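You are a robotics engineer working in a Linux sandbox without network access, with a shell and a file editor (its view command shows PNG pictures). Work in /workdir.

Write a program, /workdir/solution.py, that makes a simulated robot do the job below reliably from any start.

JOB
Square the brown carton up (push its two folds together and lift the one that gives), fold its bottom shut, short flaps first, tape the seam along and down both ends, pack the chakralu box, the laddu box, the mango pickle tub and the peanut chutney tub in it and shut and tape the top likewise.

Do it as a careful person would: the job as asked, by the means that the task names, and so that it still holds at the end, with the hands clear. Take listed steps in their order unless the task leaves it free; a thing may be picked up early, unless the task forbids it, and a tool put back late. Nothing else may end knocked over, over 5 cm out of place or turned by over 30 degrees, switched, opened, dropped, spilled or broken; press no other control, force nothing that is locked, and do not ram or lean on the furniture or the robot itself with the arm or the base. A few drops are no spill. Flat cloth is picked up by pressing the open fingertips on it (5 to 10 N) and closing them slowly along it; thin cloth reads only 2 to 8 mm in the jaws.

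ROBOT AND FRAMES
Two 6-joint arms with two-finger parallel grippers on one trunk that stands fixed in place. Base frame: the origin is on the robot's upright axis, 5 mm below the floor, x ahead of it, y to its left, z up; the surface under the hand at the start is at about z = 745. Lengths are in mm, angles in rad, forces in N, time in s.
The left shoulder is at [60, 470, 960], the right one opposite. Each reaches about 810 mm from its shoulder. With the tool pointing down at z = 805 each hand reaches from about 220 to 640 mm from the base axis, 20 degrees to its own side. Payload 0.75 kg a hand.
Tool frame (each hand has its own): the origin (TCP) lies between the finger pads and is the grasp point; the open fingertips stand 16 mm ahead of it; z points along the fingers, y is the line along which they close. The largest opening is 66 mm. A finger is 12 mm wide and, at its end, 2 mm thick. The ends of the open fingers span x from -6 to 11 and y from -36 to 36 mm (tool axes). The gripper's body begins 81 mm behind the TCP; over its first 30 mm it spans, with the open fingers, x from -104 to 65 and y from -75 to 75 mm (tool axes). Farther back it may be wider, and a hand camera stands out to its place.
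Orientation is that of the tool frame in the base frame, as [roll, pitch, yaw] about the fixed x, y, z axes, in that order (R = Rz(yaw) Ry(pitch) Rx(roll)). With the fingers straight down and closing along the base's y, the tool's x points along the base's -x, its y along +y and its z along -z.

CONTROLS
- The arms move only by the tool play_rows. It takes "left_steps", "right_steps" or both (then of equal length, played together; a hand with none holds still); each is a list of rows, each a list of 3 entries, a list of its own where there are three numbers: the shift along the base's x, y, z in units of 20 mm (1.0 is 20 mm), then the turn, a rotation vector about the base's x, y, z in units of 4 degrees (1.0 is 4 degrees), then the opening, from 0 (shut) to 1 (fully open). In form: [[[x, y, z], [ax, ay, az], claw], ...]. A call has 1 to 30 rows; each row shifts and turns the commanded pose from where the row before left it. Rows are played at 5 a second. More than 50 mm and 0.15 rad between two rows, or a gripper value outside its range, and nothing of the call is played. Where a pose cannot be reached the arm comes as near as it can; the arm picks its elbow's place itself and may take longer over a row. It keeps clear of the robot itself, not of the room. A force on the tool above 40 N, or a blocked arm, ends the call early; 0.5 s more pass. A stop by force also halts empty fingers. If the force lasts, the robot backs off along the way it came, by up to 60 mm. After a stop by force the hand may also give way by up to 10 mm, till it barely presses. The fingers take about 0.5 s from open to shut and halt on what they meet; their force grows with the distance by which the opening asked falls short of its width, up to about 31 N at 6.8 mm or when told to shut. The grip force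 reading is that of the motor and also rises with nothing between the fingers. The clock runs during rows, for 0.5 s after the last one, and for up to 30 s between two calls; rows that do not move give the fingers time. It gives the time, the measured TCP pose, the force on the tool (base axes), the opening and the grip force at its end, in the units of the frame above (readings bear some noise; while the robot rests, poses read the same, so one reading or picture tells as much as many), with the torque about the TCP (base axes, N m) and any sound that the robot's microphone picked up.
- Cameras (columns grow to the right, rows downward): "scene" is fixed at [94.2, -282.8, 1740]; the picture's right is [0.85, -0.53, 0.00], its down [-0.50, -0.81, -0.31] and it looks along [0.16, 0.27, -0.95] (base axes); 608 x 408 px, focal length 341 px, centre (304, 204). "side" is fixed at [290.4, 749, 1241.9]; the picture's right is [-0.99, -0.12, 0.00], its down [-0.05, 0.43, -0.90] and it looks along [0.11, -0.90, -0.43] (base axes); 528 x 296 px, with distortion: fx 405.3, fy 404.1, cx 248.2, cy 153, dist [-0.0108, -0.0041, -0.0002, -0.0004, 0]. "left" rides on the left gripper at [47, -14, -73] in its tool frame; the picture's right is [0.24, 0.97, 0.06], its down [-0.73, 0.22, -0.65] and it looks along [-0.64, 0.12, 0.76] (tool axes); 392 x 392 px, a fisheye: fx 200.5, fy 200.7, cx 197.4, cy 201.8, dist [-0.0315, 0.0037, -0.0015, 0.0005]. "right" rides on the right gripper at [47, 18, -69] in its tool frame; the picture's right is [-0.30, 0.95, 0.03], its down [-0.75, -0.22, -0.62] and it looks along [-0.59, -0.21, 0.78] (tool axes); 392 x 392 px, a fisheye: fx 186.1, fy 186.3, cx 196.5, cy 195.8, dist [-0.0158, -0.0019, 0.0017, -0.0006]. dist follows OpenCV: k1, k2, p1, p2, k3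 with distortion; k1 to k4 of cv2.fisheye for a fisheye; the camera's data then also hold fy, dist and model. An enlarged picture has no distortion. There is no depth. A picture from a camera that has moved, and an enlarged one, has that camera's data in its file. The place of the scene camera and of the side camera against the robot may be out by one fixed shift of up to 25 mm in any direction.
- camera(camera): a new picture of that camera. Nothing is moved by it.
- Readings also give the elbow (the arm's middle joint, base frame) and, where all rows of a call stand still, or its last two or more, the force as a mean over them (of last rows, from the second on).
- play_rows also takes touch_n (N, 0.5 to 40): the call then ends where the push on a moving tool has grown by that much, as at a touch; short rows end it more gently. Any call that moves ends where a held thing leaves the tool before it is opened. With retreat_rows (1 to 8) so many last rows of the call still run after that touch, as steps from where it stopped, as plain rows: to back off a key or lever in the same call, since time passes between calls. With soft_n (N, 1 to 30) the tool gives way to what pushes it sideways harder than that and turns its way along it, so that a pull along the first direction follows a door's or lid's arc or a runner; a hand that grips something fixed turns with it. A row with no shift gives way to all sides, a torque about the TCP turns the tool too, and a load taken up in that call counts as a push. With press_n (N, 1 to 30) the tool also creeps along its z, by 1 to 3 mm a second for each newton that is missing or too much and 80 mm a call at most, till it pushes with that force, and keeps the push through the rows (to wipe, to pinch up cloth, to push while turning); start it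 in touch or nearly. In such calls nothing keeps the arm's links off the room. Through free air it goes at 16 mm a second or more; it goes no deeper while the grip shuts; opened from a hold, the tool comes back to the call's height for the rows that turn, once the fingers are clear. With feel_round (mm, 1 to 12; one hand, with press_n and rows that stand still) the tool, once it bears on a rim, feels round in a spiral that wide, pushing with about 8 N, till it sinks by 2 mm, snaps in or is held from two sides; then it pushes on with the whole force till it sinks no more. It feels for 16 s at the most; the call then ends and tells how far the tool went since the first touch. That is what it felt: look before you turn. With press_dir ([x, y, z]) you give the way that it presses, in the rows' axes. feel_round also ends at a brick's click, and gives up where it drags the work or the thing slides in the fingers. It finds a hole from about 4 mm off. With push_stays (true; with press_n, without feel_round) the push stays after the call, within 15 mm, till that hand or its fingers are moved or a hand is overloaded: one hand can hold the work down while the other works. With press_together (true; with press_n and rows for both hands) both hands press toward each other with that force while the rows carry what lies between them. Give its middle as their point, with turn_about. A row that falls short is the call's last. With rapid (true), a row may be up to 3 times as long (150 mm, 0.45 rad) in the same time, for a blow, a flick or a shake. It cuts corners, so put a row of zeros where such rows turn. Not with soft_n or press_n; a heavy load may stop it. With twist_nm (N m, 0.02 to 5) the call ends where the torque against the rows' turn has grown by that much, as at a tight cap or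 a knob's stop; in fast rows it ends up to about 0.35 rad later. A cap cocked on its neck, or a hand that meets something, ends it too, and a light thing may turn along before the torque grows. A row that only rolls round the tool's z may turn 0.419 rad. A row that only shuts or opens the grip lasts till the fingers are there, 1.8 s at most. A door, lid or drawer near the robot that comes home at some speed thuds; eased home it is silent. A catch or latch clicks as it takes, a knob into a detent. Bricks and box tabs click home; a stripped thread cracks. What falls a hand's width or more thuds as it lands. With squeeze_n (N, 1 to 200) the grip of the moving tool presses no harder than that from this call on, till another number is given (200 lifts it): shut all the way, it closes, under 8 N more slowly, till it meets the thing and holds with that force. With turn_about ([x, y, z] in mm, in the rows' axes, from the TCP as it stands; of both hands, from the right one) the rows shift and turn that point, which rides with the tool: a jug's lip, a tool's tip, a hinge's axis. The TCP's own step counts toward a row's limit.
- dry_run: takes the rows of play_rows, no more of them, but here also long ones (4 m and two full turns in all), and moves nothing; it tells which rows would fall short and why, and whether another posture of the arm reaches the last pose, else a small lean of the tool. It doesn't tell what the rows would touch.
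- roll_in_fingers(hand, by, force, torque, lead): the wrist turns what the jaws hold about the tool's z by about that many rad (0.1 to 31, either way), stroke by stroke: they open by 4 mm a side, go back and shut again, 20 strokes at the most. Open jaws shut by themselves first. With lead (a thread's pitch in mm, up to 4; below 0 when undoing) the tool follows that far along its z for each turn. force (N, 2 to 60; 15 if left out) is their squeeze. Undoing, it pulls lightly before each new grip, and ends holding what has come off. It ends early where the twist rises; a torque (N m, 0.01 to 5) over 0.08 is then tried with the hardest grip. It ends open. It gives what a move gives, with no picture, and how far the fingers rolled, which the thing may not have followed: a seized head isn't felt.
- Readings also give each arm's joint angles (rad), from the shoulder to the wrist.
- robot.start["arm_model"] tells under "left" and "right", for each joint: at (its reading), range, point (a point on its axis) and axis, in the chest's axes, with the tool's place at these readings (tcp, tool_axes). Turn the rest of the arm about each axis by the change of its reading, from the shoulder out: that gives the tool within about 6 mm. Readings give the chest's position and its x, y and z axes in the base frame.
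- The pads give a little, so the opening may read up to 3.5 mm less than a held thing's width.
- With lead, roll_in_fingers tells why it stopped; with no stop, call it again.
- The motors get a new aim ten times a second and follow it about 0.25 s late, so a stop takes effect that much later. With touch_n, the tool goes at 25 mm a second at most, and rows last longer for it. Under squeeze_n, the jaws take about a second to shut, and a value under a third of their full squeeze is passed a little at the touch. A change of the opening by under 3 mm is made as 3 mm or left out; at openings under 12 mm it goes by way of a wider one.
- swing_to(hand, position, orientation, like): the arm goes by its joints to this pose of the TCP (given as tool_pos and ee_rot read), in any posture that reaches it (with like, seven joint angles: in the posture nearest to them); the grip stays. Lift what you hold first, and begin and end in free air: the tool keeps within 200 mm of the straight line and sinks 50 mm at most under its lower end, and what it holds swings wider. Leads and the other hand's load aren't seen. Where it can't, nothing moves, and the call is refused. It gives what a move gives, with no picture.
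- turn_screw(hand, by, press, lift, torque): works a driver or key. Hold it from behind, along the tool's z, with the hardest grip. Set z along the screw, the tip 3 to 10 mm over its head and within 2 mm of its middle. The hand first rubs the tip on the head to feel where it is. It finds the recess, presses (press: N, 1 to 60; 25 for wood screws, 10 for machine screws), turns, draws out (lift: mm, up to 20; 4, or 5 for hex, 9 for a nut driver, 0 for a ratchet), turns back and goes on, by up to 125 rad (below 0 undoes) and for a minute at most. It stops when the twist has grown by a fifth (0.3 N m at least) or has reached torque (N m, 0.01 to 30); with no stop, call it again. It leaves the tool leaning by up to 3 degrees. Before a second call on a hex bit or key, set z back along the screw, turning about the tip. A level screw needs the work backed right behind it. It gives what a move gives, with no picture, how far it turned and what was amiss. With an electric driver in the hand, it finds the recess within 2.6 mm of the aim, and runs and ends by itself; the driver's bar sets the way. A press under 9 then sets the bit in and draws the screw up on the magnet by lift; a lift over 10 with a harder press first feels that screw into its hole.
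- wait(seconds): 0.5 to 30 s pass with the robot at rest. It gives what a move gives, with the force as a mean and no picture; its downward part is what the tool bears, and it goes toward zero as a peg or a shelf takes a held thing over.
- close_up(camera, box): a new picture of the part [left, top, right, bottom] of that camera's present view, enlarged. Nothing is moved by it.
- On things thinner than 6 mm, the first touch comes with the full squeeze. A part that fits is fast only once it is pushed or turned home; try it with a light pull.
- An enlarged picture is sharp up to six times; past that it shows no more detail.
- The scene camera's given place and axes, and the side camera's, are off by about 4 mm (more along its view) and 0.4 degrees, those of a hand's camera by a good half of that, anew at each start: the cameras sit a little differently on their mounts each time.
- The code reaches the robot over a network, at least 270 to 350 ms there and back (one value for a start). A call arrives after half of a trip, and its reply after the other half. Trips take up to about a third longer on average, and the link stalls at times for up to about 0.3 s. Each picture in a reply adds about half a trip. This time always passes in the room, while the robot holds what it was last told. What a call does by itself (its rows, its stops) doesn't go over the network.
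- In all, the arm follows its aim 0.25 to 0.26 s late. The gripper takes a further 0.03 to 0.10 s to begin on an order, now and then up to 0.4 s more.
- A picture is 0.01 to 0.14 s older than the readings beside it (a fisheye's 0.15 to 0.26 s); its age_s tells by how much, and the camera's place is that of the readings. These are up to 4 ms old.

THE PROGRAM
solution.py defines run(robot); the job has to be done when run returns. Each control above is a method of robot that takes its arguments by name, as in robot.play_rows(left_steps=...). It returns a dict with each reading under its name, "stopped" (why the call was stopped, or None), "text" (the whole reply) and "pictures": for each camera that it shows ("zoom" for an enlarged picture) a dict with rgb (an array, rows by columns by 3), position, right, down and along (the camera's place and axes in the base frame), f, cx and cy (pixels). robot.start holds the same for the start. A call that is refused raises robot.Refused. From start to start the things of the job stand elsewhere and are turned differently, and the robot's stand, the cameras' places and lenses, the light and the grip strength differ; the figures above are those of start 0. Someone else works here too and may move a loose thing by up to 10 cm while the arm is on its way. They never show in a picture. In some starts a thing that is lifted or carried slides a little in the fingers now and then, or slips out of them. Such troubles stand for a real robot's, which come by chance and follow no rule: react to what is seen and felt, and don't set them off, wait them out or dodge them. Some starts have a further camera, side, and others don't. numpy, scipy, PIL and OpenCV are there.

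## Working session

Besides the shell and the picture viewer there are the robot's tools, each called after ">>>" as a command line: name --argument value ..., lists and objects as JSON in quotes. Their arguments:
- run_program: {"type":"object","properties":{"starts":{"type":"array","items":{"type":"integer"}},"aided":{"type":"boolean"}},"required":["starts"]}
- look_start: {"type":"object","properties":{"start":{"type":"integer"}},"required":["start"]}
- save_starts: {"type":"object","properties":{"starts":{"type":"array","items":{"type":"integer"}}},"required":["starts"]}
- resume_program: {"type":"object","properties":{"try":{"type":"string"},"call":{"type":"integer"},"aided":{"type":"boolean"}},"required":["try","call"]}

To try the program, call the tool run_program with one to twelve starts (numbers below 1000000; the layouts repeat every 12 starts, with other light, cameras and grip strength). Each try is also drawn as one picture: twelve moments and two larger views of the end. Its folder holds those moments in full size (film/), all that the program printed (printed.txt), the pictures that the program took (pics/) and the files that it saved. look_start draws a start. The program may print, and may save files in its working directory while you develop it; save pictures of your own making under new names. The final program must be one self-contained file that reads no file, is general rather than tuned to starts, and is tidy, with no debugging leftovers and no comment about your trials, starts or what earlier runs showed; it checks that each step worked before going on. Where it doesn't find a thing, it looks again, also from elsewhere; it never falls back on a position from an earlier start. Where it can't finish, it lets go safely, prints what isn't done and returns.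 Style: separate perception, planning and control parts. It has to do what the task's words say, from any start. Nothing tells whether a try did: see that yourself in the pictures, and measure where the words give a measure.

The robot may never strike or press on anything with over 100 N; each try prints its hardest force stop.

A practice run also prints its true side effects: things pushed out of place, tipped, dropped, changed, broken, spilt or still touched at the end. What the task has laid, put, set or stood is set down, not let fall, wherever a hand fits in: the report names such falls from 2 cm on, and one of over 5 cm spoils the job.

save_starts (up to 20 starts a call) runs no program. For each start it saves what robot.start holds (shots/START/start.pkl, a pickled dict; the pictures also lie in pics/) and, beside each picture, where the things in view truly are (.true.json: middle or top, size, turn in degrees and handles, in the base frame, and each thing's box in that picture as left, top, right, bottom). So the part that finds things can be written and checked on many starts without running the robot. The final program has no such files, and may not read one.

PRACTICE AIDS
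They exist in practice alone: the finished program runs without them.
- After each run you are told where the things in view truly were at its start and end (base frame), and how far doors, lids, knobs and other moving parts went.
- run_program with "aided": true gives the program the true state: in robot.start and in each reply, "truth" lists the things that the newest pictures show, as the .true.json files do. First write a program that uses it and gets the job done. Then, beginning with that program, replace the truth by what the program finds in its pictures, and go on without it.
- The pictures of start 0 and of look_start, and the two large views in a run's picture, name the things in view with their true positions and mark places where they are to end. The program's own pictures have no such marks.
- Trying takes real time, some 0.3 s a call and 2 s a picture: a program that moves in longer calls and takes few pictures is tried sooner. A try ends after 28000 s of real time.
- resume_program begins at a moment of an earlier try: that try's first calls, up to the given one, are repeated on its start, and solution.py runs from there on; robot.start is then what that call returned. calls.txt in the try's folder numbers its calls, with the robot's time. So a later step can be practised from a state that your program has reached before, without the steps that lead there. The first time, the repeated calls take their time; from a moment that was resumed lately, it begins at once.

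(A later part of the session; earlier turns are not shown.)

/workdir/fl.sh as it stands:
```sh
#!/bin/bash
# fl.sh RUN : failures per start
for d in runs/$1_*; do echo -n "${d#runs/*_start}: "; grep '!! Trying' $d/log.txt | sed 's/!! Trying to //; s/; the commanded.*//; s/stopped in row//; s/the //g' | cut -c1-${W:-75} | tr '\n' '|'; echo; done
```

>>> run_program --starts '[48,49,50,51,52,53,54,55,56,57,58,59]' --aided true

```text
start 48: the program ran to its end; ended at 2560 s after 912 calls; force stops 0; side effects: none; picture: runs/093_start48/film.png
truly, at the start (base frame, mm): brown carton middle [362.0, -12.0, 747.0], turned -93.0 degrees; chakralu box middle [543.0, 200.0, 763.0], turned 178.0 degrees; brown carton inside top [317.0, -10.0, 824.0], turned -93.0 degrees; laddu box middle [318.0, 220.0, 762.0], turned -150.0 degrees; mango pickle tub middle [238.0, -368.0, 765.0], turned -81.0 degrees; peanut chutney tub middle [361.0, -332.0, 765.0], turned -88.0 degrees; brown carton left wall middle [363.0, 23.0, 753.0], turned to 2.0 degrees (shut 90.0, open 0.0); brown carton left bottom flap middle [279.0, 27.0, 753.0], turned to 0.0 degrees (shut 90.0, open 0.0); brown carton front bottom flap middle [273.0, -8.0, 747.0], turned to 0.0 degrees (shut 90.0, open 0.0); brown carton left top flap middle [448.0, 19.0, 753.0], turned to 0.0 degrees (shut 90.0, open 0.0); brown carton front top flap middle [451.0, -16.0, 747.0], turned to 0.0 degrees (shut 90.0, open 0.0); brown carton back top flap middle [443.0, -166.0, 756.0], turned to 0.0 degrees (shut 90.0, open 0.0); brown carton back wall middle [355.0, -162.0, 756.0], turned to 178.0 degrees (shut 90.0, open 0.0); brown carton back bottom flap middle [266.0, -157.0, 756.0], turned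 to 0.0 degrees (shut 90.0, open 0.0); red tape gun middle [429.0, -516.0, 774.0], turned -39.0 degrees
truly, at the end (base frame, mm): brown carton middle [470.0, -131.0, 797.0], turned -52.0 degrees; chakralu box middle [481.0, -214.0, 770.0], turned -143.0 degrees; brown carton inside top [410.0, -178.0, 753.0], turned -52.0 degrees; laddu box middle [399.0, -106.0, 769.0], turned -141.0 degrees; mango pickle tub middle [436.0, -157.0, 768.0], turned 165.0 degrees; peanut chutney tub middle [378.0, -202.0, 768.0], turned 99.0 degrees; red tape gun middle [431.0, -517.0, 774.0], turned -39.0 degrees; brown carton back wall middle [349.0, -226.0, 797.0], turned to 90.2 degrees (shut 90.0, open 0.0); brown carton back top flap middle [379.0, -202.0, 848.0], turned to 90.2 degrees (shut 90.0, open 0.0); brown carton right top flap middle [455.0, -236.0, 844.0], turned to 90.0 degrees (shut 90.0, open 0.0); brown carton right wall middle [479.0, -267.0, 797.0], turned to 89.8 degrees (shut 90.0, open 0.0)
truly, parts that move: brown carton left wall turns from 90 (shut) to 0 (open) degrees: 2 at the start, 2 to 135 on the way, 89.8 at the end; brown carton left bottom flap turns from 90 (shut) to 0 (open) degrees: 0 at the start, 0 to 123.2 on the way, 89.7 at the end; brown carton front bottom flap turns from 90 (shut) to 0 (open) degrees: 0 at the start, -1 to 90.3 on the way, 90 at the end; brown carton left top flap turns from 90 (shut) to 0 (open) degrees: 0 at the start, -0.4 to 122.6 on the way, 90 at the end; brown carton front top flap turns from 90 (shut) to 0 (open) degrees: 0 at the start, -1.8 to 90.4 on the way, 90.3 at the end; brown carton back top flap turns from 90 (shut) to 0 (open) degrees: 0 at the start, -0.9 to 90.3 on the way, 90.2 at the end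; brown carton back wall turns from 90 (shut) to 0 (open) degrees: 178 at the start, 45 to 178 on the way, 90.2 at the end; brown carton back bottom flap turns from 90 (shut) to 0 (open) degrees: 0 at the start, 0 to 90.4 on the way, 90 at the end
The carton is packed and taped.

start 49: the program ran to its end; ended at 2376 s after 844 calls; force stops 0; side effects: none; picture: runs/093_start49/film.png
truly, at the start (base frame, mm): brown carton middle [414.0, 66.0, 738.0], turned -104.0 degrees; chakralu box middle [590.0, 280.0, 756.0], turned -1.0 degrees; brown carton inside top [370.0, 77.0, 815.0], turned -104.0 degrees; laddu box middle [387.0, 285.0, 755.0], turned 2.0 degrees; mango pickle tub middle [445.0, -371.0, 756.0], turned -57.0 degrees; peanut chutney tub middle [375.0, -293.0, 756.0], turned -87.0 degrees; brown carton left bottom flap middle [339.0, 120.0, 744.0], turned to 0.0 degrees (shut 90.0, open 0.0); brown carton left wall middle [422.0, 101.0, 744.0], turned to 2.0 degrees (shut 90.0, open 0.0); brown carton front bottom flap middle [327.0, 87.0, 738.0], turned to 0.0 degrees (shut 90.0, open 0.0); brown carton left top flap middle [505.0, 81.0, 744.0], turned to 0.0 degrees (shut 90.0, open 0.0); brown carton front top flap middle [500.0, 45.0, 738.0], turned to 0.0 degrees (shut 90.0, open 0.0); brown carton right bottom flap middle [288.0, -93.0, 740.0], turned to -0.0 degrees (shut 90.0, open 0.0); brown carton back wall middle [378.0, -79.0, 747.0], turned to 178.0 degrees (shut 90.0, open 0.0); brown carton back bottom flap middle [292.0, -58.0, 747.0], turned to 0.0 degrees (shut 90.0, open 0.0); brown carton back top flap middle [465.0, -100.0, 747.0], turned to 0.0 degrees (shut 90.0, open 0.0)
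truly, at the end (base frame, mm): brown carton middle [469.0, -134.0, 788.0], turned -52.0 degrees; chakralu box middle [477.0, -222.0, 763.0], turned 40.0 degrees; brown carton inside top [408.0, -181.0, 744.0], turned -52.0 degrees; laddu box middle [392.0, -108.0, 762.0], turned 38.0 degrees; mango pickle tub middle [438.0, -155.0, 759.0], turned -51.0 degrees; peanut chutney tub middle [375.0, -202.0, 759.0], turned 99.0 degrees; brown carton back wall middle [348.0, -229.0, 788.0], turned to 90.0 degrees (shut 90.0, open 0.0); brown carton back top flap middle [378.0, -205.0, 839.0], turned to 90.2 degrees (shut 90.0, open 0.0); brown carton right top flap middle [454.0, -239.0, 835.0], turned to 90.0 degrees (shut 90.0, open 0.0); brown carton right wall middle [477.0, -269.0, 788.0], turned to 90.0 degrees (shut 90.0, open 0.0)
truly, parts that move: brown carton left bottom flap turns from 90 (shut) to 0 (open) degrees: 0 at the start, 0 to 125.9 on the way, 89.7 at the end; brown carton left wall turns from 90 (shut) to 0 (open) degrees: 2 at the start, 2 to 135 on the way, 90 at the end; brown carton front bottom flap turns from 90 (shut) to 0 (open) degrees: 0 at the start, -0.7 to 90.3 on the way, 90 at the end; brown carton left top flap turns from 90 (shut) to 0 (open) degrees: 0 at the start, -1.5 to 123.4 on the way, 90 at the end; brown carton front top flap turns from 90 (shut) to 0 (open) degrees: 0 at the start, -0.7 to 90.7 on the way, 90.3 at the end; brown carton right bottom flap turns from 90 (shut) to 0 (open) degrees: -0 at the start, -0 to 129 on the way, 89.7 at the end; brown carton back wall turns from 90 (shut) to 0 (open) degrees: 178 at the start, 45 to 178 on the way, 90 at the end; brown carton back bottom flap turns from 90 (shut)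 to 0 (open) degrees: 0 at the start, 0 to 90.6 on the way, 90 at the end
The carton is packed and taped.

start 50: the program ran to its end; ended at 1821 s after 708 calls; force stops 0; side effects: none; picture: runs/093_start50/film.png
truly, at the start (base frame, mm): chakralu box middle [386.0, 256.0, 759.0], turned -31.0 degrees; brown carton inside top [393.0, 54.0, 819.0], turned -82.0 degrees; laddu box middle [482.0, 213.0, 758.0], turned 0.0 degrees; mango pickle tub middle [313.0, -324.0, 760.0], turned -91.0 degrees; peanut chutney tub middle [239.0, -401.0, 760.0], turned -112.0 degrees; brown carton left bottom flap middle [348.0, 83.0, 749.0], turned to 0.0 degrees (shut 90.0, open 0.0); brown carton back bottom flap middle [371.0, -101.0, 752.0], turned to 0.0 degrees (shut 90.0, open 0.0); brown carton right bottom flap middle [380.0, -135.0, 745.0], turned to -0.0 degrees (shut 90.0, open 0.0); brown carton left wall middle [432.0, 95.0, 749.0], turned to 2.0 degrees (shut 90.0, open 0.0); brown carton front bottom flap middle [349.0, 48.0, 743.0], turned to 0.0 degrees (shut 90.0, open 0.0); brown carton back wall middle [459.0, -88.0, 752.0], turned to 178.0 degrees (shut 90.0, open 0.0); brown carton right wall middle [464.0, -123.0, 745.0], turned to 2.0 degrees (shut 90.0, open 0.0); brown carton left top flap middle [516.0, 108.0, 749.0], turned to 0.0 degrees (shut 90.0, open 0.0); brown carton front top flap middle [525.0, 73.0, 743.0], turned to 0.0 degrees (shut 90.0, open 0.0); brown carton back top flap middle [547.0, -75.0, 752.0], turned to 0.0 degrees (shut 90.0, open 0.0); brown carton right top flap middle [548.0, -110.0, 745.0], turned to -0.0 degrees (shut 90.0, open 0.0)
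truly, at the end (base frame, mm): brown carton middle [351.0, -231.0, 867.0], turned -51.0 degrees; chakralu box middle [433.0, 333.0, 759.0], turned -31.0 degrees; brown carton inside top [411.0, -183.0, 912.0], turned -51.0 degrees; laddu box middle [482.0, 213.0, 758.0], turned 0.0 degrees; mango pickle tub middle [313.0, -324.0, 760.0], turned -91.0 degrees; peanut chutney tub middle [239.0, -401.0, 760.0], turned -112.0 degrees; red tape gun middle [433.0, -426.0, 770.0], turned 73.0 degrees; brown carton front bottom flap middle [381.0, -207.0, 918.0], turned to 90.2 degrees (shut 90.0, open 0.0); brown carton right bottom flap middle [457.0, -240.0, 914.0], turned to 90.0 degrees (shut 90.0, open 0.0); brown carton front top flap middle [352.0, -230.0, 779.0], turned to 1.1 degrees (shut 90.0, open 0.0); brown carton right wall middle [481.0, -270.0, 867.0], turned to 90.4 degrees (shut 90.0, open 0.0)
truly, parts that move: brown carton left bottom flap turns from 90 (shut) to 0 (open) degrees: 0 at the start, 0 to 127.1 on the way, 90 at the end; brown carton back bottom flap turns from 90 (shut) to 0 (open) degrees: 0 at the start, 0 to 90.6 on the way, 90.3 at the end; brown carton right bottom flap turns from 90 (shut) to 0 (open) degrees: -0 at the start, -0 to 130 on the way, 90 at the end; brown carton left wall turns from 90 (shut) to 0 (open) degrees: 2 at the start, 2 to 135 on the way, 90.4 at the end; brown carton front bottom flap turns from 90 (shut) to 0 (open) degrees: 0 at the start, -0.9 to 90.3 on the way, 90.2 at the end; brown carton back wall turns from 90 (shut) to 0 (open) degrees: 178 at the start, 45 to 178 on the way, 89.6 at the end; brown carton right wall turns from 90 (shut) to 0 (open) degrees: 2 at the start, 2 to 135 on the way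, 90.4 at the end; brown carton left top flap turns from 90 (shut) to 0 (open) degrees: 0 at the start, 0 to 0 on the way, 0 at the end
Not done: tape the bottom; turn the carton ov

start 51: the program ran to its end; ended at 2186 s after 812 calls; force stops 0; side effects: none; picture: runs/093_start51/film.png
truly, at the start (base frame, mm): brown carton middle [403.0, -88.0, 738.0], turned -111.0 degrees; chakralu box middle [324.0, 263.0, 754.0], turned -19.0 degrees; brown carton inside top [361.0, -72.0, 815.0], turned -111.0 degrees; laddu box middle [302.0, -395.0, 753.0], turned -170.0 degrees; mango pickle tub middle [227.0, -347.0, 755.0], turned -100.0 degrees; peanut chutney tub middle [530.0, 184.0, 755.0], turned -77.0 degrees; brown carton back top flap middle [432.0, -260.0, 747.0], turned to 0.0 degrees (shut 90.0, open 0.0); brown carton back wall middle [349.0, -228.0, 747.0], turned to 178.0 degrees (shut 90.0, open 0.0); brown carton back bottom flap middle [266.0, -196.0, 747.0], turned to 0.0 degrees (shut 90.0, open 0.0); red tape gun middle [537.0, -444.0, 765.0], turned 44.0 degrees; brown carton front top flap middle [486.0, -120.0, 738.0], turned to 0.0 degrees (shut 90.0, open 0.0); brown carton left bottom flap middle [336.0, -25.0, 744.0], turned to 0.0 degrees (shut 90.0, open 0.0); brown carton left top flap middle [495.0, -86.0, 744.0], turned to 0.0 degrees (shut 90.0, open 0.0); brown carton front bottom flap middle [320.0, -56.0, 738.0], turned to 0.0 degrees (shut 90.0, open 0.0); brown carton left wall middle [415.0, -55.0, 744.0], turned to 2.0 degrees (shut 90.0, open 0.0); carton leaflet middle [722.0, -110.0, 869.0], turned -89.0 degrees
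truly, at the end (base frame, mm): brown carton middle [468.0, -130.0, 789.0], turned -52.0 degrees; chakralu box middle [480.0, -215.0, 762.0], turned 38.0 degrees; brown carton inside top [408.0, -178.0, 744.0], turned -52.0 degrees; laddu box middle [394.0, -101.0, 761.0], turned -141.0 degrees; mango pickle tub middle [437.0, -153.0, 759.0], turned -153.0 degrees; peanut chutney tub middle [385.0, -203.0, 759.0], turned -101.0 degrees; brown carton back wall middle [348.0, -226.0, 789.0], turned to 90.1 degrees (shut 90.0, open 0.0); brown carton back top flap middle [378.0, -202.0, 839.0], turned to 90.2 degrees (shut 90.0, open 0.0); brown carton right top flap middle [454.0, -236.0, 835.0], turned to 90.0 degrees (shut 90.0, open 0.0)
truly, parts that move: brown carton back top flap turns from 90 (shut) to 0 (open) degrees: 0 at the start, -0.3 to 90.3 on the way, 90.2 at the end; brown carton back wall turns from 90 (shut) to 0 (open) degrees: 178 at the start, 45 to 178 on the way, 90.1 at the end; brown carton back bottom flap turns from 90 (shut) to 0 (open) degrees: 0 at the start, 0 to 90.5 on the way, 90 at the end; brown carton front top flap turns from 90 (shut) to 0 (open) degrees: 0 at the start, -1 to 90.6 on the way, 90.3 at the end; brown carton left bottom flap turns from 90 (shut) to 0 (open) degrees: 0 at the start, 0 to 126.3 on the way, 89.7 at the end; brown carton left top flap turns from 90 (shut) to 0 (open) degrees: 0 at the start, -0.3 to 124.6 on the way, 90 at the end; brown carton front bottom flap turns from 90 (shut) to 0 (open) degrees: 0 at the start, -0.7 to 90.3 on the way, 90 at the end; brown carton left wall turns from 90 (shut) to 0 (open) degrees: 2 at the start, 2 to 135 on the way, 89.9 at the end
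The carton is packed and taped.

start 52: the program ran to its end; ended at 2215 s after 805 calls; force stops 0; side effects: none; picture: runs/093_start52/film.png
truly, at the start (base frame, mm): chakralu box middle [255.0, 243.0, 757.0], turned 15.0 degrees; brown carton inside top [346.0, 40.0, 817.0], turned -73.0 degrees; laddu box middle [404.0, 298.0, 756.0], turned -2.0 degrees; mango pickle tub middle [225.0, -286.0, 758.0], turned -56.0 degrees; peanut chutney tub middle [243.0, -365.0, 758.0], turned -86.0 degrees; brown carton right bottom flap middle [362.0, -148.0, 743.0], turned to -0.0 degrees (shut 90.0, open 0.0); brown carton back bottom flap middle [348.0, -116.0, 749.0], turned to 0.0 degrees (shut 90.0, open 0.0); brown carton right wall middle [443.0, -124.0, 743.0], turned to 2.0 degrees (shut 90.0, open 0.0); brown carton back wall middle [433.0, -90.0, 749.0], turned to 178.0 degrees (shut 90.0, open 0.0); brown carton left wall middle [379.0, 87.0, 747.0], turned to 2.0 degrees (shut 90.0, open 0.0); brown carton left bottom flap middle [297.0, 62.0, 747.0], turned to 0.0 degrees (shut 90.0, open 0.0); brown carton front bottom flap middle [304.0, 27.0, 740.0], turned to 0.0 degrees (shut 90.0, open 0.0); brown carton left top flap middle [460.0, 112.0, 747.0], turned to 0.0 degrees (shut 90.0, open 0.0); brown carton right top flap middle [524.0, -99.0, 743.0], turned to -0.0 degrees (shut 90.0, open 0.0); brown carton back top flap middle [518.0, -64.0, 749.0], turned to 0.0 degrees (shut 90.0, open 0.0); brown carton front top flap middle [474.0, 79.0, 740.0], turned to 0.0 degrees (shut 90.0, open 0.0)
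truly, at the end (base frame, mm): brown carton middle [491.0, -74.0, 791.0], turned -58.0 degrees; chakralu box middle [491.0, -162.0, 765.0], turned 32.0 degrees; brown carton inside top [426.0, -114.0, 746.0], turned -58.0 degrees; laddu box middle [419.0, -43.0, 764.0], turned -147.0 degrees; mango pickle tub middle [456.0, -95.0, 761.0], turned -177.0 degrees; peanut chutney tub middle [395.0, -132.0, 761.0], turned -27.0 degrees
truly, parts that move: brown carton right bottom flap turns from 90 (shut) to 0 (open) degrees: -0 at the start, -0 to 129.7 on the way, 89.7 at the end; brown carton back bottom flap turns from 90 (shut) to 0 (open) degrees: 0 at the start, 0 to 90.4 on the way, 90 at the end; brown carton right wall turns from 90 (shut) to 0 (open) degrees: 2 at the start, 2 to 135 on the way, 89.9 at the end; brown carton back wall turns from 90 (shut) to 0 (open) degrees: 178 at the start, 45 to 178 on the way, 90.1 at the end; brown carton left wall turns from 90 (shut) to 0 (open) degrees: 2 at the start, 2 to 135 on the way, 89.9 at the end; brown carton left bottom flap turns from 90 (shut) to 0 (open) degrees: 0 at the start, 0 to 123.1 on the way, 89.7 at the end; brown carton front bottom flap turns from 90 (shut) to 0 (open) degrees: 0 at the start, -0.6 to 90.3 on the way, 90 at the end; brown carton left top flap turns from 90 (shut) to 0 (open) degrees: 0 at the start, -0.8 to 123.2 on the way, 90 at the end
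The carton is packed and taped.

start 53: the program ran to its end; ended at 2669 s after 948 calls; force stops 0; side effects: none; picture: runs/093_start53/film.png
truly, at the start (base frame, mm): chakralu box middle [428.0, 282.0, 758.0], turned -16.0 degrees; brown carton inside top [422.0, 76.0, 817.0], turned -80.0 degrees; laddu box middle [561.0, 305.0, 757.0], turned 19.0 degrees; mango pickle tub middle [372.0, -268.0, 757.0], turned -38.0 degrees; peanut chutney tub middle [465.0, -295.0, 757.0], turned -96.0 degrees; brown carton back bottom flap middle [404.0, -79.0, 749.0], turned to 0.0 degrees (shut 90.0, open 0.0); brown carton right bottom flap middle [413.0, -113.0, 742.0], turned to -0.0 degrees (shut 90.0, open 0.0); brown carton back wall middle [491.0, -65.0, 749.0], turned to 178.0 degrees (shut 90.0, open 0.0); brown carton right wall middle [497.0, -100.0, 742.0], turned to 2.0 degrees (shut 90.0, open 0.0); brown carton left bottom flap middle [377.0, 104.0, 746.0], turned to 0.0 degrees (shut 90.0, open 0.0); brown carton front bottom flap middle [379.0, 68.0, 740.0], turned to 0.0 degrees (shut 90.0, open 0.0); brown carton left wall middle [461.0, 118.0, 746.0], turned to 2.0 degrees (shut 90.0, open 0.0); brown carton left top flap middle [544.0, 132.0, 746.0], turned to 0.0 degrees (shut 90.0, open 0.0); brown carton back top flap middle [579.0, -50.0, 749.0], turned to 0.0 degrees (shut 90.0, open 0.0); brown carton right top flap middle [581.0, -85.0, 742.0], turned to -0.0 degrees (shut 90.0, open 0.0); brown carton front top flap middle [554.0, 98.0, 740.0], turned to 0.0 degrees (shut 90.0, open 0.0)
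truly, at the end (base frame, mm): brown carton middle [486.0, -75.0, 790.0], turned -58.0 degrees; chakralu box middle [484.0, -163.0, 765.0], turned 33.0 degrees; brown carton inside top [421.0, -115.0, 746.0], turned -58.0 degrees; laddu box middle [414.0, -40.0, 764.0], turned 32.0 degrees; mango pickle tub middle [452.0, -95.0, 761.0], turned -40.0 degrees; peanut chutney tub middle [388.0, -135.0, 761.0], turned 83.0 degrees
truly, parts that move: brown carton back bottom flap turns from 90 (shut) to 0 (open) degrees: 0 at the start, 0 to 90.7 on the way, 90 at the end; brown carton right bottom flap turns from 90 (shut) to 0 (open) degrees: -0 at the start, -0 to 133.6 on the way, 89.7 at the end; brown carton back wall turns from 90 (shut) to 0 (open) degrees: 178 at the start, 45 to 178 on the way, 90.2 at the end; brown carton right wall turns from 90 (shut) to 0 (open) degrees: 2 at the start, 2 to 135 on the way, 89.8 at the end; brown carton left bottom flap turns from 90 (shut) to 0 (open) degrees: 0 at the start, 0 to 126.7 on the way, 89.7 at the end; brown carton front bottom flap turns from 90 (shut) to 0 (open) degrees: 0 at the start, -0.8 to 90.3 on the way, 90 at the end; brown carton left wall turns from 90 (shut) to 0 (open) degrees: 2 at the start, 2 to 135 on the way, 89.8 at the end; brown carton left top flap turns from 90 (shut) to 0 (open) degrees: 0 at the start, -0.7 to 122.5 on the way, 90 at the end
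The carton is packed and taped.

start 54: the program ran to its end; ended at 2290 s after 851 calls; force stops 0; side effects: none; picture: runs/093_start54/film.png
truly, at the start (base frame, mm): brown carton middle [452.0, 68.0, 746.0], turned -113.0 degrees; chakralu box middle [492.0, 277.0, 765.0], turned -174.0 degrees; brown carton inside top [411.0, 85.0, 823.0], turned -113.0 degrees; laddu box middle [307.0, 266.0, 763.0], turned -167.0 degrees; mango pickle tub middle [349.0, -254.0, 764.0], turned -78.0 degrees; peanut chutney tub middle [306.0, -375.0, 764.0], turned -58.0 degrees; brown carton back wall middle [394.0, -70.0, 755.0], turned to 178.0 degrees (shut 90.0, open 0.0); brown carton back bottom flap middle [312.0, -35.0, 755.0], turned to 0.0 degrees (shut 90.0, open 0.0); brown carton right bottom flap middle [302.0, -69.0, 749.0], turned to -0.0 degrees (shut 90.0, open 0.0); brown carton left bottom flap middle [388.0, 133.0, 752.0], turned to 0.0 degrees (shut 90.0, open 0.0); brown carton back top flap middle [476.0, -105.0, 755.0], turned to 0.0 degrees (shut 90.0, open 0.0); brown carton front bottom flap middle [371.0, 103.0, 746.0], turned to 0.0 degrees (shut 90.0, open 0.0); brown carton left wall middle [466.0, 100.0, 752.0], turned to 2.0 degrees (shut 90.0, open 0.0); brown carton left top flap middle [544.0, 67.0, 752.0], turned to 0.0 degrees (shut 90.0, open 0.0); brown carton front top flap middle [534.0, 34.0, 746.0], turned to 0.0 degrees (shut 90.0, open 0.0); red tape gun middle [550.0, -309.0, 773.0], turned 48.0 degrees
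truly, at the end (base frame, mm): brown carton middle [486.0, -70.0, 797.0], turned -58.0 degrees; chakralu box middle [485.0, -160.0, 772.0], turned -147.0 degrees; brown carton inside top [421.0, -111.0, 752.0], turned -58.0 degrees; laddu box middle [408.0, -34.0, 771.0], turned 33.0 degrees; mango pickle tub middle [453.0, -90.0, 767.0], turned -79.0 degrees; peanut chutney tub middle [388.0, -128.0, 767.0], turned 92.0 degrees
truly, parts that move: brown carton back wall turns from 90 (shut) to 0 (open) degrees: 178 at the start, 45 to 178 on the way, 90.1 at the end; brown carton back bottom flap turns from 90 (shut) to 0 (open) degrees: 0 at the start, 0 to 90.7 on the way, 90 at the end; brown carton right bottom flap turns from 90 (shut) to 0 (open) degrees: -0 at the start, -0 to 133 on the way, 89.7 at the end; brown carton left bottom flap turns from 90 (shut) to 0 (open) degrees: 0 at the start, 0 to 125.5 on the way, 89.7 at the end; brown carton back top flap turns from 90 (shut) to 0 (open) degrees: 0 at the start, -0.4 to 90.3 on the way, 90.2 at the end; brown carton front bottom flap turns from 90 (shut) to 0 (open) degrees: 0 at the start, -1 to 90.3 on the way, 90 at the end; brown carton left wall turns from 90 (shut) to 0 (open) degrees: 2 at the start, 2 to 135 on the way, 89.9 at the end; brown carton left top flap turns from 90 (shut) to 0 (open) degrees: 0 at the start, 0 to 121.8 on the way, 90 at the end
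The carton is packed and taped.

start 55: the program ran to its end; ended at 2058 s after 741 calls; force stops 0; side effects: none; picture: runs/093_start55/film.png
truly, at the start (base frame, mm): chakralu box middle [352.0, 273.0, 757.0], turned 14.0 degrees; brown carton inside top [295.0, 76.0, 817.0], turned -84.0 degrees; laddu box middle [308.0, -376.0, 756.0], turned 166.0 degrees; mango pickle tub middle [484.0, 275.0, 758.0], turned -62.0 degrees; peanut chutney tub middle [468.0, -323.0, 758.0], turned -86.0 degrees; brown carton back bottom flap middle [266.0, -78.0, 749.0], turned to 0.0 degrees (shut 90.0, open 0.0); brown carton right bottom flap middle [273.0, -112.0, 743.0], turned to -0.0 degrees (shut 90.0, open 0.0); brown carton back wall middle [354.0, -69.0, 749.0], turned to 178.0 degrees (shut 90.0, open 0.0); brown carton right wall middle [358.0, -104.0, 743.0], turned to 2.0 degrees (shut 90.0, open 0.0); brown carton left bottom flap middle [251.0, 107.0, 747.0], turned to 0.0 degrees (shut 90.0, open 0.0); brown carton left wall middle [336.0, 115.0, 747.0], turned to 2.0 degrees (shut 90.0, open 0.0); brown carton front bottom flap middle [251.0, 71.0, 740.0], turned to 0.0 degrees (shut 90.0, open 0.0); brown carton back top flap middle [443.0, -60.0, 749.0], turned to 0.0 degrees (shut 90.0, open 0.0); brown carton right top flap middle [442.0, -95.0, 743.0], turned to -0.0 degrees (shut 90.0, open 0.0); brown carton left top flap middle [420.0, 124.0, 747.0], turned to 0.0 degrees (shut 90.0, open 0.0); brown carton front top flap middle [428.0, 89.0, 740.0], turned to 0.0 degrees (shut 90.0, open 0.0)
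truly, at the end (base frame, mm): brown carton middle [353.0, -225.0, 865.0], turned -52.0 degrees; chakralu box middle [399.0, 352.0, 757.0], turned 14.0 degrees; brown carton inside top [413.0, -178.0, 909.0], turned -52.0 degrees; laddu box middle [308.0, -376.0, 756.0], turned 166.0 degrees; mango pickle tub middle [484.0, 275.0, 758.0], turned -62.0 degrees; peanut chutney tub middle [468.0, -323.0, 758.0], turned -86.0 degrees; red tape gun middle [435.0, -437.0, 767.0], turned 35.0 degrees; brown carton front bottom flap middle [383.0, -202.0, 915.0], turned to 90.2 degrees (shut 90.0, open 0.0); brown carton right bottom flap middle [458.0, -235.0, 912.0], turned to 90.0 degrees (shut 90.0, open 0.0); brown carton front top flap middle [353.0, -225.0, 776.0], turned to 1.2 degrees (shut 90.0, open 0.0); brown carton right wall middle [482.0, -265.0, 865.0], turned to 90.1 degrees (shut 90.0, open 0.0)
truly, parts that move: brown carton back bottom flap turns from 90 (shut) to 0 (open) degrees: 0 at the start, 0 to 90.4 on the way, 90.3 at the end; brown carton right bottom flap turns from 90 (shut) to 0 (open) degrees: -0 at the start, -0 to 133.1 on the way, 90 at the end; brown carton back wall turns from 90 (shut) to 0 (open) degrees: 178 at the start, 45 to 178 on the way, 89.9 at the end; brown carton right wall turns from 90 (shut) to 0 (open) degrees: 2 at the start, 2 to 135 on the way, 90.1 at the end; brown carton left bottom flap turns from 90 (shut) to 0 (open) degrees: 0 at the start, 0 to 125 on the way, 90 at the end; brown carton left wall turns from 90 (shut) to 0 (open) degrees: 2 at the start, 2 to 135 on the way, 90.1 at the end; brown carton front bottom flap turns from 90 (shut) to 0 (open) degrees: 0 at the start, -1.1 to 90.3 on the way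, 90.2 at the end; brown carton back top flap turns from 90 (shut) to 0 (open) degrees: 0 at the start, -0.9 to 4 on the way, 0.3 at the end
Not done: tape the bottom; turn the carton ov

start 56: the program ran to its end; ended at 2444 s after 905 calls; force stops 0; side effects: none; picture: runs/093_start56/film.png
truly, at the start (base frame, mm): chakralu box middle [411.0, 295.0, 750.0], turned -8.0 degrees; brown carton inside top [355.0, 38.0, 809.0], turned -87.0 degrees; laddu box middle [504.0, 370.0, 749.0], turned -25.0 degrees; mango pickle tub middle [329.0, -281.0, 750.0], turned -72.0 degrees; peanut chutney tub middle [447.0, -258.0, 750.0], turned -67.0 degrees; brown carton back bottom flap middle [317.0, -114.0, 742.0], turned to 0.0 degrees (shut 90.0, open 0.0); brown carton back wall middle [406.0, -110.0, 742.0], turned to 178.0 degrees (shut 90.0, open 0.0); brown carton right wall middle [408.0, -145.0, 735.0], turned to 2.0 degrees (shut 90.0, open 0.0); brown carton back top flap middle [495.0, -105.0, 742.0], turned to 0.0 degrees (shut 90.0, open 0.0); brown carton front bottom flap middle [310.0, 36.0, 733.0], turned to 0.0 degrees (shut 90.0, open 0.0); brown carton right top flap middle [493.0, -141.0, 735.0], turned to -0.0 degrees (shut 90.0, open 0.0); brown carton left bottom flap middle [313.0, 71.0, 739.0], turned to 0.0 degrees (shut 90.0, open 0.0); brown carton left wall middle [397.0, 75.0, 739.0], turned to 2.0 degrees (shut 90.0, open 0.0); brown carton front top flap middle [488.0, 44.0, 733.0], turned to 0.0 degrees (shut 90.0, open 0.0); brown carton left top flap middle [482.0, 79.0, 739.0], turned to 0.0 degrees (shut 90.0, open 0.0)
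truly, at the end (base frame, mm): brown carton middle [478.0, -76.0, 783.0], turned -59.0 degrees; chakralu box middle [478.0, -163.0, 757.0], turned 31.0 degrees; brown carton inside top [413.0, -116.0, 739.0], turned -59.0 degrees; laddu box middle [405.0, -38.0, 756.0], turned 30.0 degrees; mango pickle tub middle [445.0, -92.0, 753.0], turned -104.0 degrees; peanut chutney tub middle [384.0, -132.0, 753.0], turned 114.0 degrees
truly, parts that move: brown carton back bottom flap turns from 90 (shut) to 0 (open) degrees: 0 at the start, 0 to 90.5 on the way, 90 at the end; brown carton back wall turns from 90 (shut) to 0 (open) degrees: 178 at the start, 45 to 178 on the way, 90.7 at the end; brown carton right wall turns from 90 (shut) to 0 (open) degrees: 2 at the start, 2 to 135 on the way, 89.3 at the end; brown carton back top flap turns from 90 (shut) to 0 (open) degrees: 0 at the start, -0.3 to 90.3 on the way, 90.2 at the end; brown carton front bottom flap turns from 90 (shut) to 0 (open) degrees: 0 at the start, -1.2 to 90.3 on the way, 90 at the end; brown carton right top flap turns from 90 (shut) to 0 (open) degrees: -0 at the start, -0.5 to 126.7 on the way, 90 at the end; brown carton left bottom flap turns from 90 (shut) to 0 (open) degrees: 0 at the start, 0 to 126.6 on the way, 89.7 at the end; brown carton left wall turns from 90 (shut) to 0 (open) degrees: 2 at the start, 2 to 135 on the way, 89.3 at the end
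The carton is packed and taped.

start 57: the program ran to its end; ended at 2264 s after 801 calls; force stops 0; side effects: none; picture: runs/093_start57/film.png
truly, at the start (base frame, mm): brown carton middle [337.0, 58.0, 737.0], turned -89.0 degrees; chakralu box middle [312.0, 256.0, 755.0], turned 34.0 degrees; brown carton inside top [293.0, 57.0, 813.0], turned -89.0 degrees; laddu box middle [430.0, 250.0, 754.0], turned 27.0 degrees; mango pickle tub middle [353.0, -395.0, 754.0], turned -113.0 degrees; peanut chutney tub middle [242.0, -296.0, 754.0], turned -69.0 degrees; brown carton left wall middle [336.0, 93.0, 743.0], turned to 2.0 degrees (shut 90.0, open 0.0); brown carton left bottom flap middle [252.0, 91.0, 743.0], turned to 0.0 degrees (shut 90.0, open 0.0); brown carton left top flap middle [421.0, 95.0, 743.0], turned to 0.0 degrees (shut 90.0, open 0.0); brown carton back wall middle [341.0, -92.0, 746.0], turned to 178.0 degrees (shut 90.0, open 0.0); brown carton front bottom flap middle [248.0, 56.0, 737.0], turned to 0.0 degrees (shut 90.0, open 0.0); brown carton back bottom flap middle [252.0, -94.0, 746.0], turned to 0.0 degrees (shut 90.0, open 0.0); brown carton front top flap middle [426.0, 60.0, 737.0], turned to 0.0 degrees (shut 90.0, open 0.0); brown carton back top flap middle [430.0, -90.0, 746.0], turned to 0.0 degrees (shut 90.0, open 0.0)
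truly, at the end (base frame, mm): brown carton middle [478.0, -77.0, 787.0], turned -58.0 degrees; chakralu box middle [478.0, -167.0, 762.0], turned -146.0 degrees; brown carton inside top [412.0, -117.0, 743.0], turned -58.0 degrees; laddu box middle [405.0, -44.0, 761.0], turned -147.0 degrees; mango pickle tub middle [446.0, -98.0, 757.0], turned -113.0 degrees; peanut chutney tub middle [383.0, -133.0, 757.0], turned 22.0 degrees
truly, parts that move: brown carton left wall turns from 90 (shut) to 0 (open) degrees: 2 at the start, 2 to 135 on the way, 89.9 at the end; brown carton left bottom flap turns from 90 (shut) to 0 (open) degrees: 0 at the start, 0 to 124.9 on the way, 89.7 at the end; brown carton left top flap turns from 90 (shut) to 0 (open) degrees: 0 at the start, -0.8 to 121.6 on the way, 90 at the end; brown carton back wall turns from 90 (shut) to 0 (open) degrees: 178 at the start, 45 to 178 on the way, 90.1 at the end; brown carton front bottom flap turns from 90 (shut) to 0 (open) degrees: 0 at the start, -0.7 to 90.3 on the way, 90 at the end; brown carton back bottom flap turns from 90 (shut) to 0 (open) degrees: 0 at the start, 0 to 90.5 on the way, 90 at the end; brown carton front top flap turns from 90 (shut) to 0 (open) degrees: 0 at the start, -0.4 to 90.6 on the way, 90.3 at the end; brown carton back top flap turns from 90 (shut) to 0 (open) degrees: 0 at the start, -0.7 to 90.3 on the way, 90.2 at the end
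The carton is packed and taped.

start 58: the program ran to its end; ended at 435 s after 220 calls; force stops 0; side effects: none; picture: runs/093_start58/film.png
truly, at the start (base frame, mm): chakralu box middle [413.0, 253.0, 756.0], turned 13.0 degrees; brown carton inside top [387.0, -11.0, 816.0], turned -82.0 degrees; laddu box middle [531.0, 275.0, 755.0], turned 45.0 degrees; mango pickle tub middle [351.0, -387.0, 757.0], turned -74.0 degrees; peanut chutney tub middle [430.0, -307.0, 757.0], turned -84.0 degrees; brown carton back bottom flap middle [365.0, -165.0, 748.0], turned to 0.0 degrees (shut 90.0, open 0.0); brown carton right bottom flap middle [374.0, -200.0, 742.0], turned to -0.0 degrees (shut 90.0, open 0.0); brown carton left bottom flap middle [342.0, 18.0, 746.0], turned to 0.0 degrees (shut 90.0, open 0.0); brown carton back wall middle [453.0, -152.0, 748.0], turned to 178.0 degrees (shut 90.0, open 0.0); brown carton left wall middle [426.0, 31.0, 746.0], turned to 2.0 degrees (shut 90.0, open 0.0); brown carton front bottom flap middle [343.0, -17.0, 739.0], turned to 0.0 degrees (shut 90.0, open 0.0); brown carton left top flap middle [510.0, 43.0, 746.0], turned to 0.0 degrees (shut 90.0, open 0.0); brown carton back top flap middle [541.0, -139.0, 748.0], turned to 0.0 degrees (shut 90.0, open 0.0); brown carton right top flap middle [542.0, -175.0, 742.0], turned to -0.0 degrees (shut 90.0, open 0.0); brown carton front top flap middle [519.0, 9.0, 739.0], turned to 0.0 degrees (shut 90.0, open 0.0); red tape gun middle [654.0, -438.0, 766.0], turned 42.0 degrees
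truly, at the end (base frame, mm): chakralu box middle [413.0, 253.0, 756.0], turned 13.0 degrees; brown carton inside top [389.0, -18.0, 816.0], turned -82.0 degrees; laddu box middle [531.0, 275.0, 755.0], turned 45.0 degrees; mango pickle tub middle [351.0, -387.0, 757.0], turned -74.0 degrees; peanut chutney tub middle [429.0, -458.0, 757.0], turned -85.0 degrees
truly, parts that move: brown carton back bottom flap turns from 90 (shut) to 0 (open) degrees: 0 at the start, 0 to 0 on the way, 0 at the end; brown carton right bottom flap turns from 90 (shut) to 0 (open) degrees: -0 at the start, -0 to -0 on the way, 0 at the end; brown carton left bottom flap turns from 90 (shut) to 0 (open) degrees: 0 at the start, 0 to 0 on the way, 0 at the end; brown carton back wall turns from 90 (shut) to 0 (open) degrees: 178 at the start, 178 to 178 on the way, 178 at the end; brown carton left wall turns from 90 (shut) to 0 (open) degrees: 2 at the start, 2 to 2 on the way, 2 at the end; brown carton front bottom flap turns from 90 (shut) to 0 (open) degrees: 0 at the start, 0 to 0 on the way, 0 at the end; brown carton left top flap turns from 90 (shut) to 0 (open) degrees: 0 at the start, 0 to 0 on the way, 0 at the end; brown carton back top flap turns from 90 (shut) to 0 (open) degrees: 0 at the start, 0 to 0 on the way, 0 at the end
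Not done: square the carton up; fold the bott

start 59: the program ran to its end; ended at 2193 s after 825 calls; force stops 0; side effects: none; picture: runs/093_start59/film.png
truly, at the start (base frame, mm): chakralu box middle [569.0, 262.0, 762.0], turned -157.0 degrees; brown carton inside top [402.0, 43.0, 820.0], turned -79.0 degrees; laddu box middle [435.0, 315.0, 760.0], turned -155.0 degrees; mango pickle tub middle [531.0, -264.0, 761.0], turned -56.0 degrees; peanut chutney tub middle [350.0, -313.0, 761.0], turned -83.0 degrees; brown carton back bottom flap middle [386.0, -113.0, 753.0], turned to 0.0 degrees (shut 90.0, open 0.0); brown carton right bottom flap middle [396.0, -147.0, 746.0], turned to -0.0 degrees (shut 90.0, open 0.0); brown carton back wall middle [474.0, -96.0, 753.0], turned to 178.0 degrees (shut 90.0, open 0.0); brown carton right wall middle [480.0, -131.0, 746.0], turned to 2.0 degrees (shut 90.0, open 0.0); brown carton front bottom flap middle [359.0, 35.0, 744.0], turned to 0.0 degrees (shut 90.0, open 0.0); brown carton left bottom flap middle [356.0, 70.0, 750.0], turned to 0.0 degrees (shut 90.0, open 0.0); brown carton left wall middle [440.0, 85.0, 750.0], turned to 2.0 degrees (shut 90.0, open 0.0); brown carton back top flap middle [561.0, -80.0, 753.0], turned to 0.0 degrees (shut 90.0, open 0.0); brown carton right top flap middle [563.0, -115.0, 746.0], turned to -0.0 degrees (shut 90.0, open 0.0); brown carton left top flap middle [523.0, 101.0, 750.0], turned to 0.0 degrees (shut 90.0, open 0.0); brown carton front top flap middle [533.0, 67.0, 744.0], turned to 0.0 degrees (shut 90.0, open 0.0)
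truly, at the end (base frame, mm): brown carton middle [479.0, -72.0, 794.0], turned -58.0 degrees; chakralu box middle [479.0, -161.0, 769.0], turned -148.0 degrees; brown carton inside top [414.0, -113.0, 750.0], turned -58.0 degrees; laddu box middle [404.0, -40.0, 768.0], turned 33.0 degrees; mango pickle tub middle [444.0, -91.0, 765.0], turned -54.0 degrees; peanut chutney tub middle [382.0, -131.0, 765.0], turned 67.0 degrees; red tape gun middle [482.0, -431.0, 771.0], turned -2.0 degrees
truly, parts that move: brown carton back bottom flap turns from 90 (shut) to 0 (open) degrees: 0 at the start, 0 to 90.6 on the way, 90 at the end; brown carton right bottom flap turns from 90 (shut) to 0 (open) degrees: -0 at the start, -0 to 131.3 on the way, 89.7 at the end; brown carton back wall turns from 90 (shut) to 0 (open) degrees: 178 at the start, 45 to 178 on the way, 90.1 at the end; brown carton right wall turns from 90 (shut) to 0 (open) degrees: 2 at the start, 2 to 135 on the way, 89.9 at the end; brown carton front bottom flap turns from 90 (shut) to 0 (open) degrees: 0 at the start, -0.4 to 90.3 on the way, 90 at the end; brown carton left bottom flap turns from 90 (shut) to 0 (open) degrees: 0 at the start, 0 to 128.6 on the way, 89.7 at the end; brown carton left wall turns from 90 (shut) to 0 (open) degrees: 2 at the start, 2 to 135 on the way, 89.9 at the end; brown carton back top flap turns from 90 (shut) to 0 (open) degrees: 0 at the start, -1.6 to 90.3 on the way, 90.2 at the end
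The carton is packed and taped.
```

```bash
cd /workdir && cp -r s old/s_093; ./fl.sh 093 | cut -c1-200 | head -70
```

```text
48: #370 tape bottom: tape does not run all way.|#818 tape top: tape does not run all way.|
49: #406 tape bottom: tape does not run all way.|
50: #345 tape bottom: tape does not run all way.|#407 tape bottom: tape does not run all way.|#478 tape bottom: tape does not run all way.|#516 tape bottom: tape gun was not seen under hand.|#553 tape
51: 
52: 
53: #426 tape bottom: tape does not run all way.|
54: 
55: #290 fold bottom's near flap: a flap has sprung back.|#429 tape bottom: tape does not run all way.|#515 tape bottom: tape does not run all way.|#600 tape bottom: tape does not run all way.|#685 ta
56: #171 square carton up: a fingertip slid off its fold.|#205 square carton up: a fingertip slid off its fold.|
57: 
58: #170 square carton up: a fingertip slid off its fold.|#180 square carton up: right hand has no room or reach for laying gun down.|#186 square carton up: right hand has no room or reach for laying 
59: 
```

```bash
cd /workdir && grep -a '!!' runs/093_start50/log.txt | cut -c1-150; grep -a '!!' runs/093_start55/log.txt | cut -c1-150; grep -a '!!' runs/093_start58/log.txt | cut -c1-150|head -4; sed -n '/== square/,/^#186/p' runs/093_start58/log.txt | cut -c1-190 | head -60
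```

```text
#345 !! Trying to tape the bottom: the tape does not run all the way.
#407 !! Trying to tape the bottom: the tape does not run all the way.
#478 !! Trying to tape the bottom: the tape does not run all the way.
#516 !! Trying to tape the bottom: the tape gun was not seen under the hand.
#553 !! Trying to tape the bottom: the tape gun was not seen under the hand.
#630 !! Trying to tape the bottom: the tape does not run all the way.
#667 !! Trying to tape the bottom: the tape gun was not seen under the hand.
#704 !! Trying to tape the bottom: the tape gun was not seen under the hand.
#708 !! Not done: tape the bottom; turn the carton over; pack the chakralu box; pack the laddu box; pack the mango pickle tub; pack the peanut chutney
#290 !! Trying to fold the bottom's near flap: a flap has sprung back.
#429 !! Trying to tape the bottom: the tape does not run all the way.
#515 !! Trying to tape the bottom: the tape does not run all the way.
#600 !! Trying to tape the bottom: the tape does not run all the way.
#685 !! Trying to tape the bottom: the tape does not run all the way.
#698 !! Trying to tape the bottom: the right hand has no room or reach for shifting.
#711 !! Trying to tape the bottom: the right hand has no room or reach for shifting.
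#724 !! Trying to tape the bottom: the right hand has no room or reach for shifting.
#737 !! Trying to tape the bottom: the right hand has no room or reach for shifting.
#741 !! Not done: tape the bottom; turn the carton over; pack the chakralu box; pack the laddu box; pack the mango pickle tub; pack the peanut chutney
#170 !! Trying to square the carton up: a fingertip slid off its fold.
#180 !! Trying to square the carton up: the right hand has no room or reach for laying the gun down.
#186 !! Trying to square the carton up: the right hand has no room or reach for laying the gun down.
#192 !! Trying to square the carton up: the right hand has no room or reach for laying the gun down.
#127 == square the carton up t 231.0 wall 197 cpu 21
#129  at ['over', 'reach', 'lift'] r {'carton': 6} 0.35
#131   see peanut [ 420.1 -309.   757.7] -57.5 | err [-9.9 -2.   0.7] -0.0 tilt 0 [69, 69] r20
#132      over r [-1.1 -0.4 -0.2] F5 w66
#134   see peanut [ 419.9 -308.9  757.6] -57.5 | err [-10.1  -1.9   0.6] -0.0 tilt 0 [65, 66] r20
#135      reach r [-1.5  0.8 -0.3] F5 w66
#138      lift r [-1.2  0.8  0.5] F8 w53
#139      carry r [1.3 0.3 1. ] F4 w53
#142      leave r [ 1.2 -0.4 -0.3] F7 w66
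#144   see peanut [ 419.5 -459.1  757.7] -57.2 | err [-9.5 -1.1  0.7] -0.0 tilt 0 [66, 66] r40
#147  at ['lower', 'hover', 'level'] l  0.35 r  0.35
#148      lower l [ 0.7 -0.8 -0.9] F10 w0 r [ 0.1 -0.3 -0.8] F9 w0 | c [442. -78. 744.] -82 90 tip -0 sk 2 [0, 0, 0, 0]
#156      feel l [ 1.2 -1.7 -6.9] F19 r [ 0.5  0.6 -3.9] F19
#157      hover l [ 2.2 -0.3  0.1] F13 w0 r [-0.5  0.1  0.4] F12 w0 | c [442. -78. 744.] -82 90 tip -0 sk 2 [0, 0, 0, 0]
#158      level l [ 0.  -0.5 -0.6] F10 w0 r [-0.4  0.7 -1.3] F9 w0 | c [442. -78. 744.] -82 90 tip -0 sk 2 [0, 0, 0, 0]
#169      feel l [ 3.6 -8.3 -1.7] F16 r [ 1.   6.9 -0.2] F11
#170      squeeze l [24.3 -2.  23. ] F6 w0 r [-25.7  -1.    8.4] F10 w0 | c [443. -86. 744.] -82 90 tip -0 sk 2 [0, 0, 0, 0]
#170 !! Trying to square the carton up: a fingertip slid off its fold.
#179   see carton [436.3 -88.1 745.9] -82.3 roll 90 skew 3 [200, 200] r40
#180 !! Trying to square the carton up: the right hand has no room or reach for laying the gun down.
#185   see carton [436.3 -88.  744.9] -82.3 roll 90 skew 2 [200, 200] r40
#186 !! Trying to square the carton up: the right hand has no room or reach for laying the gun down.
```

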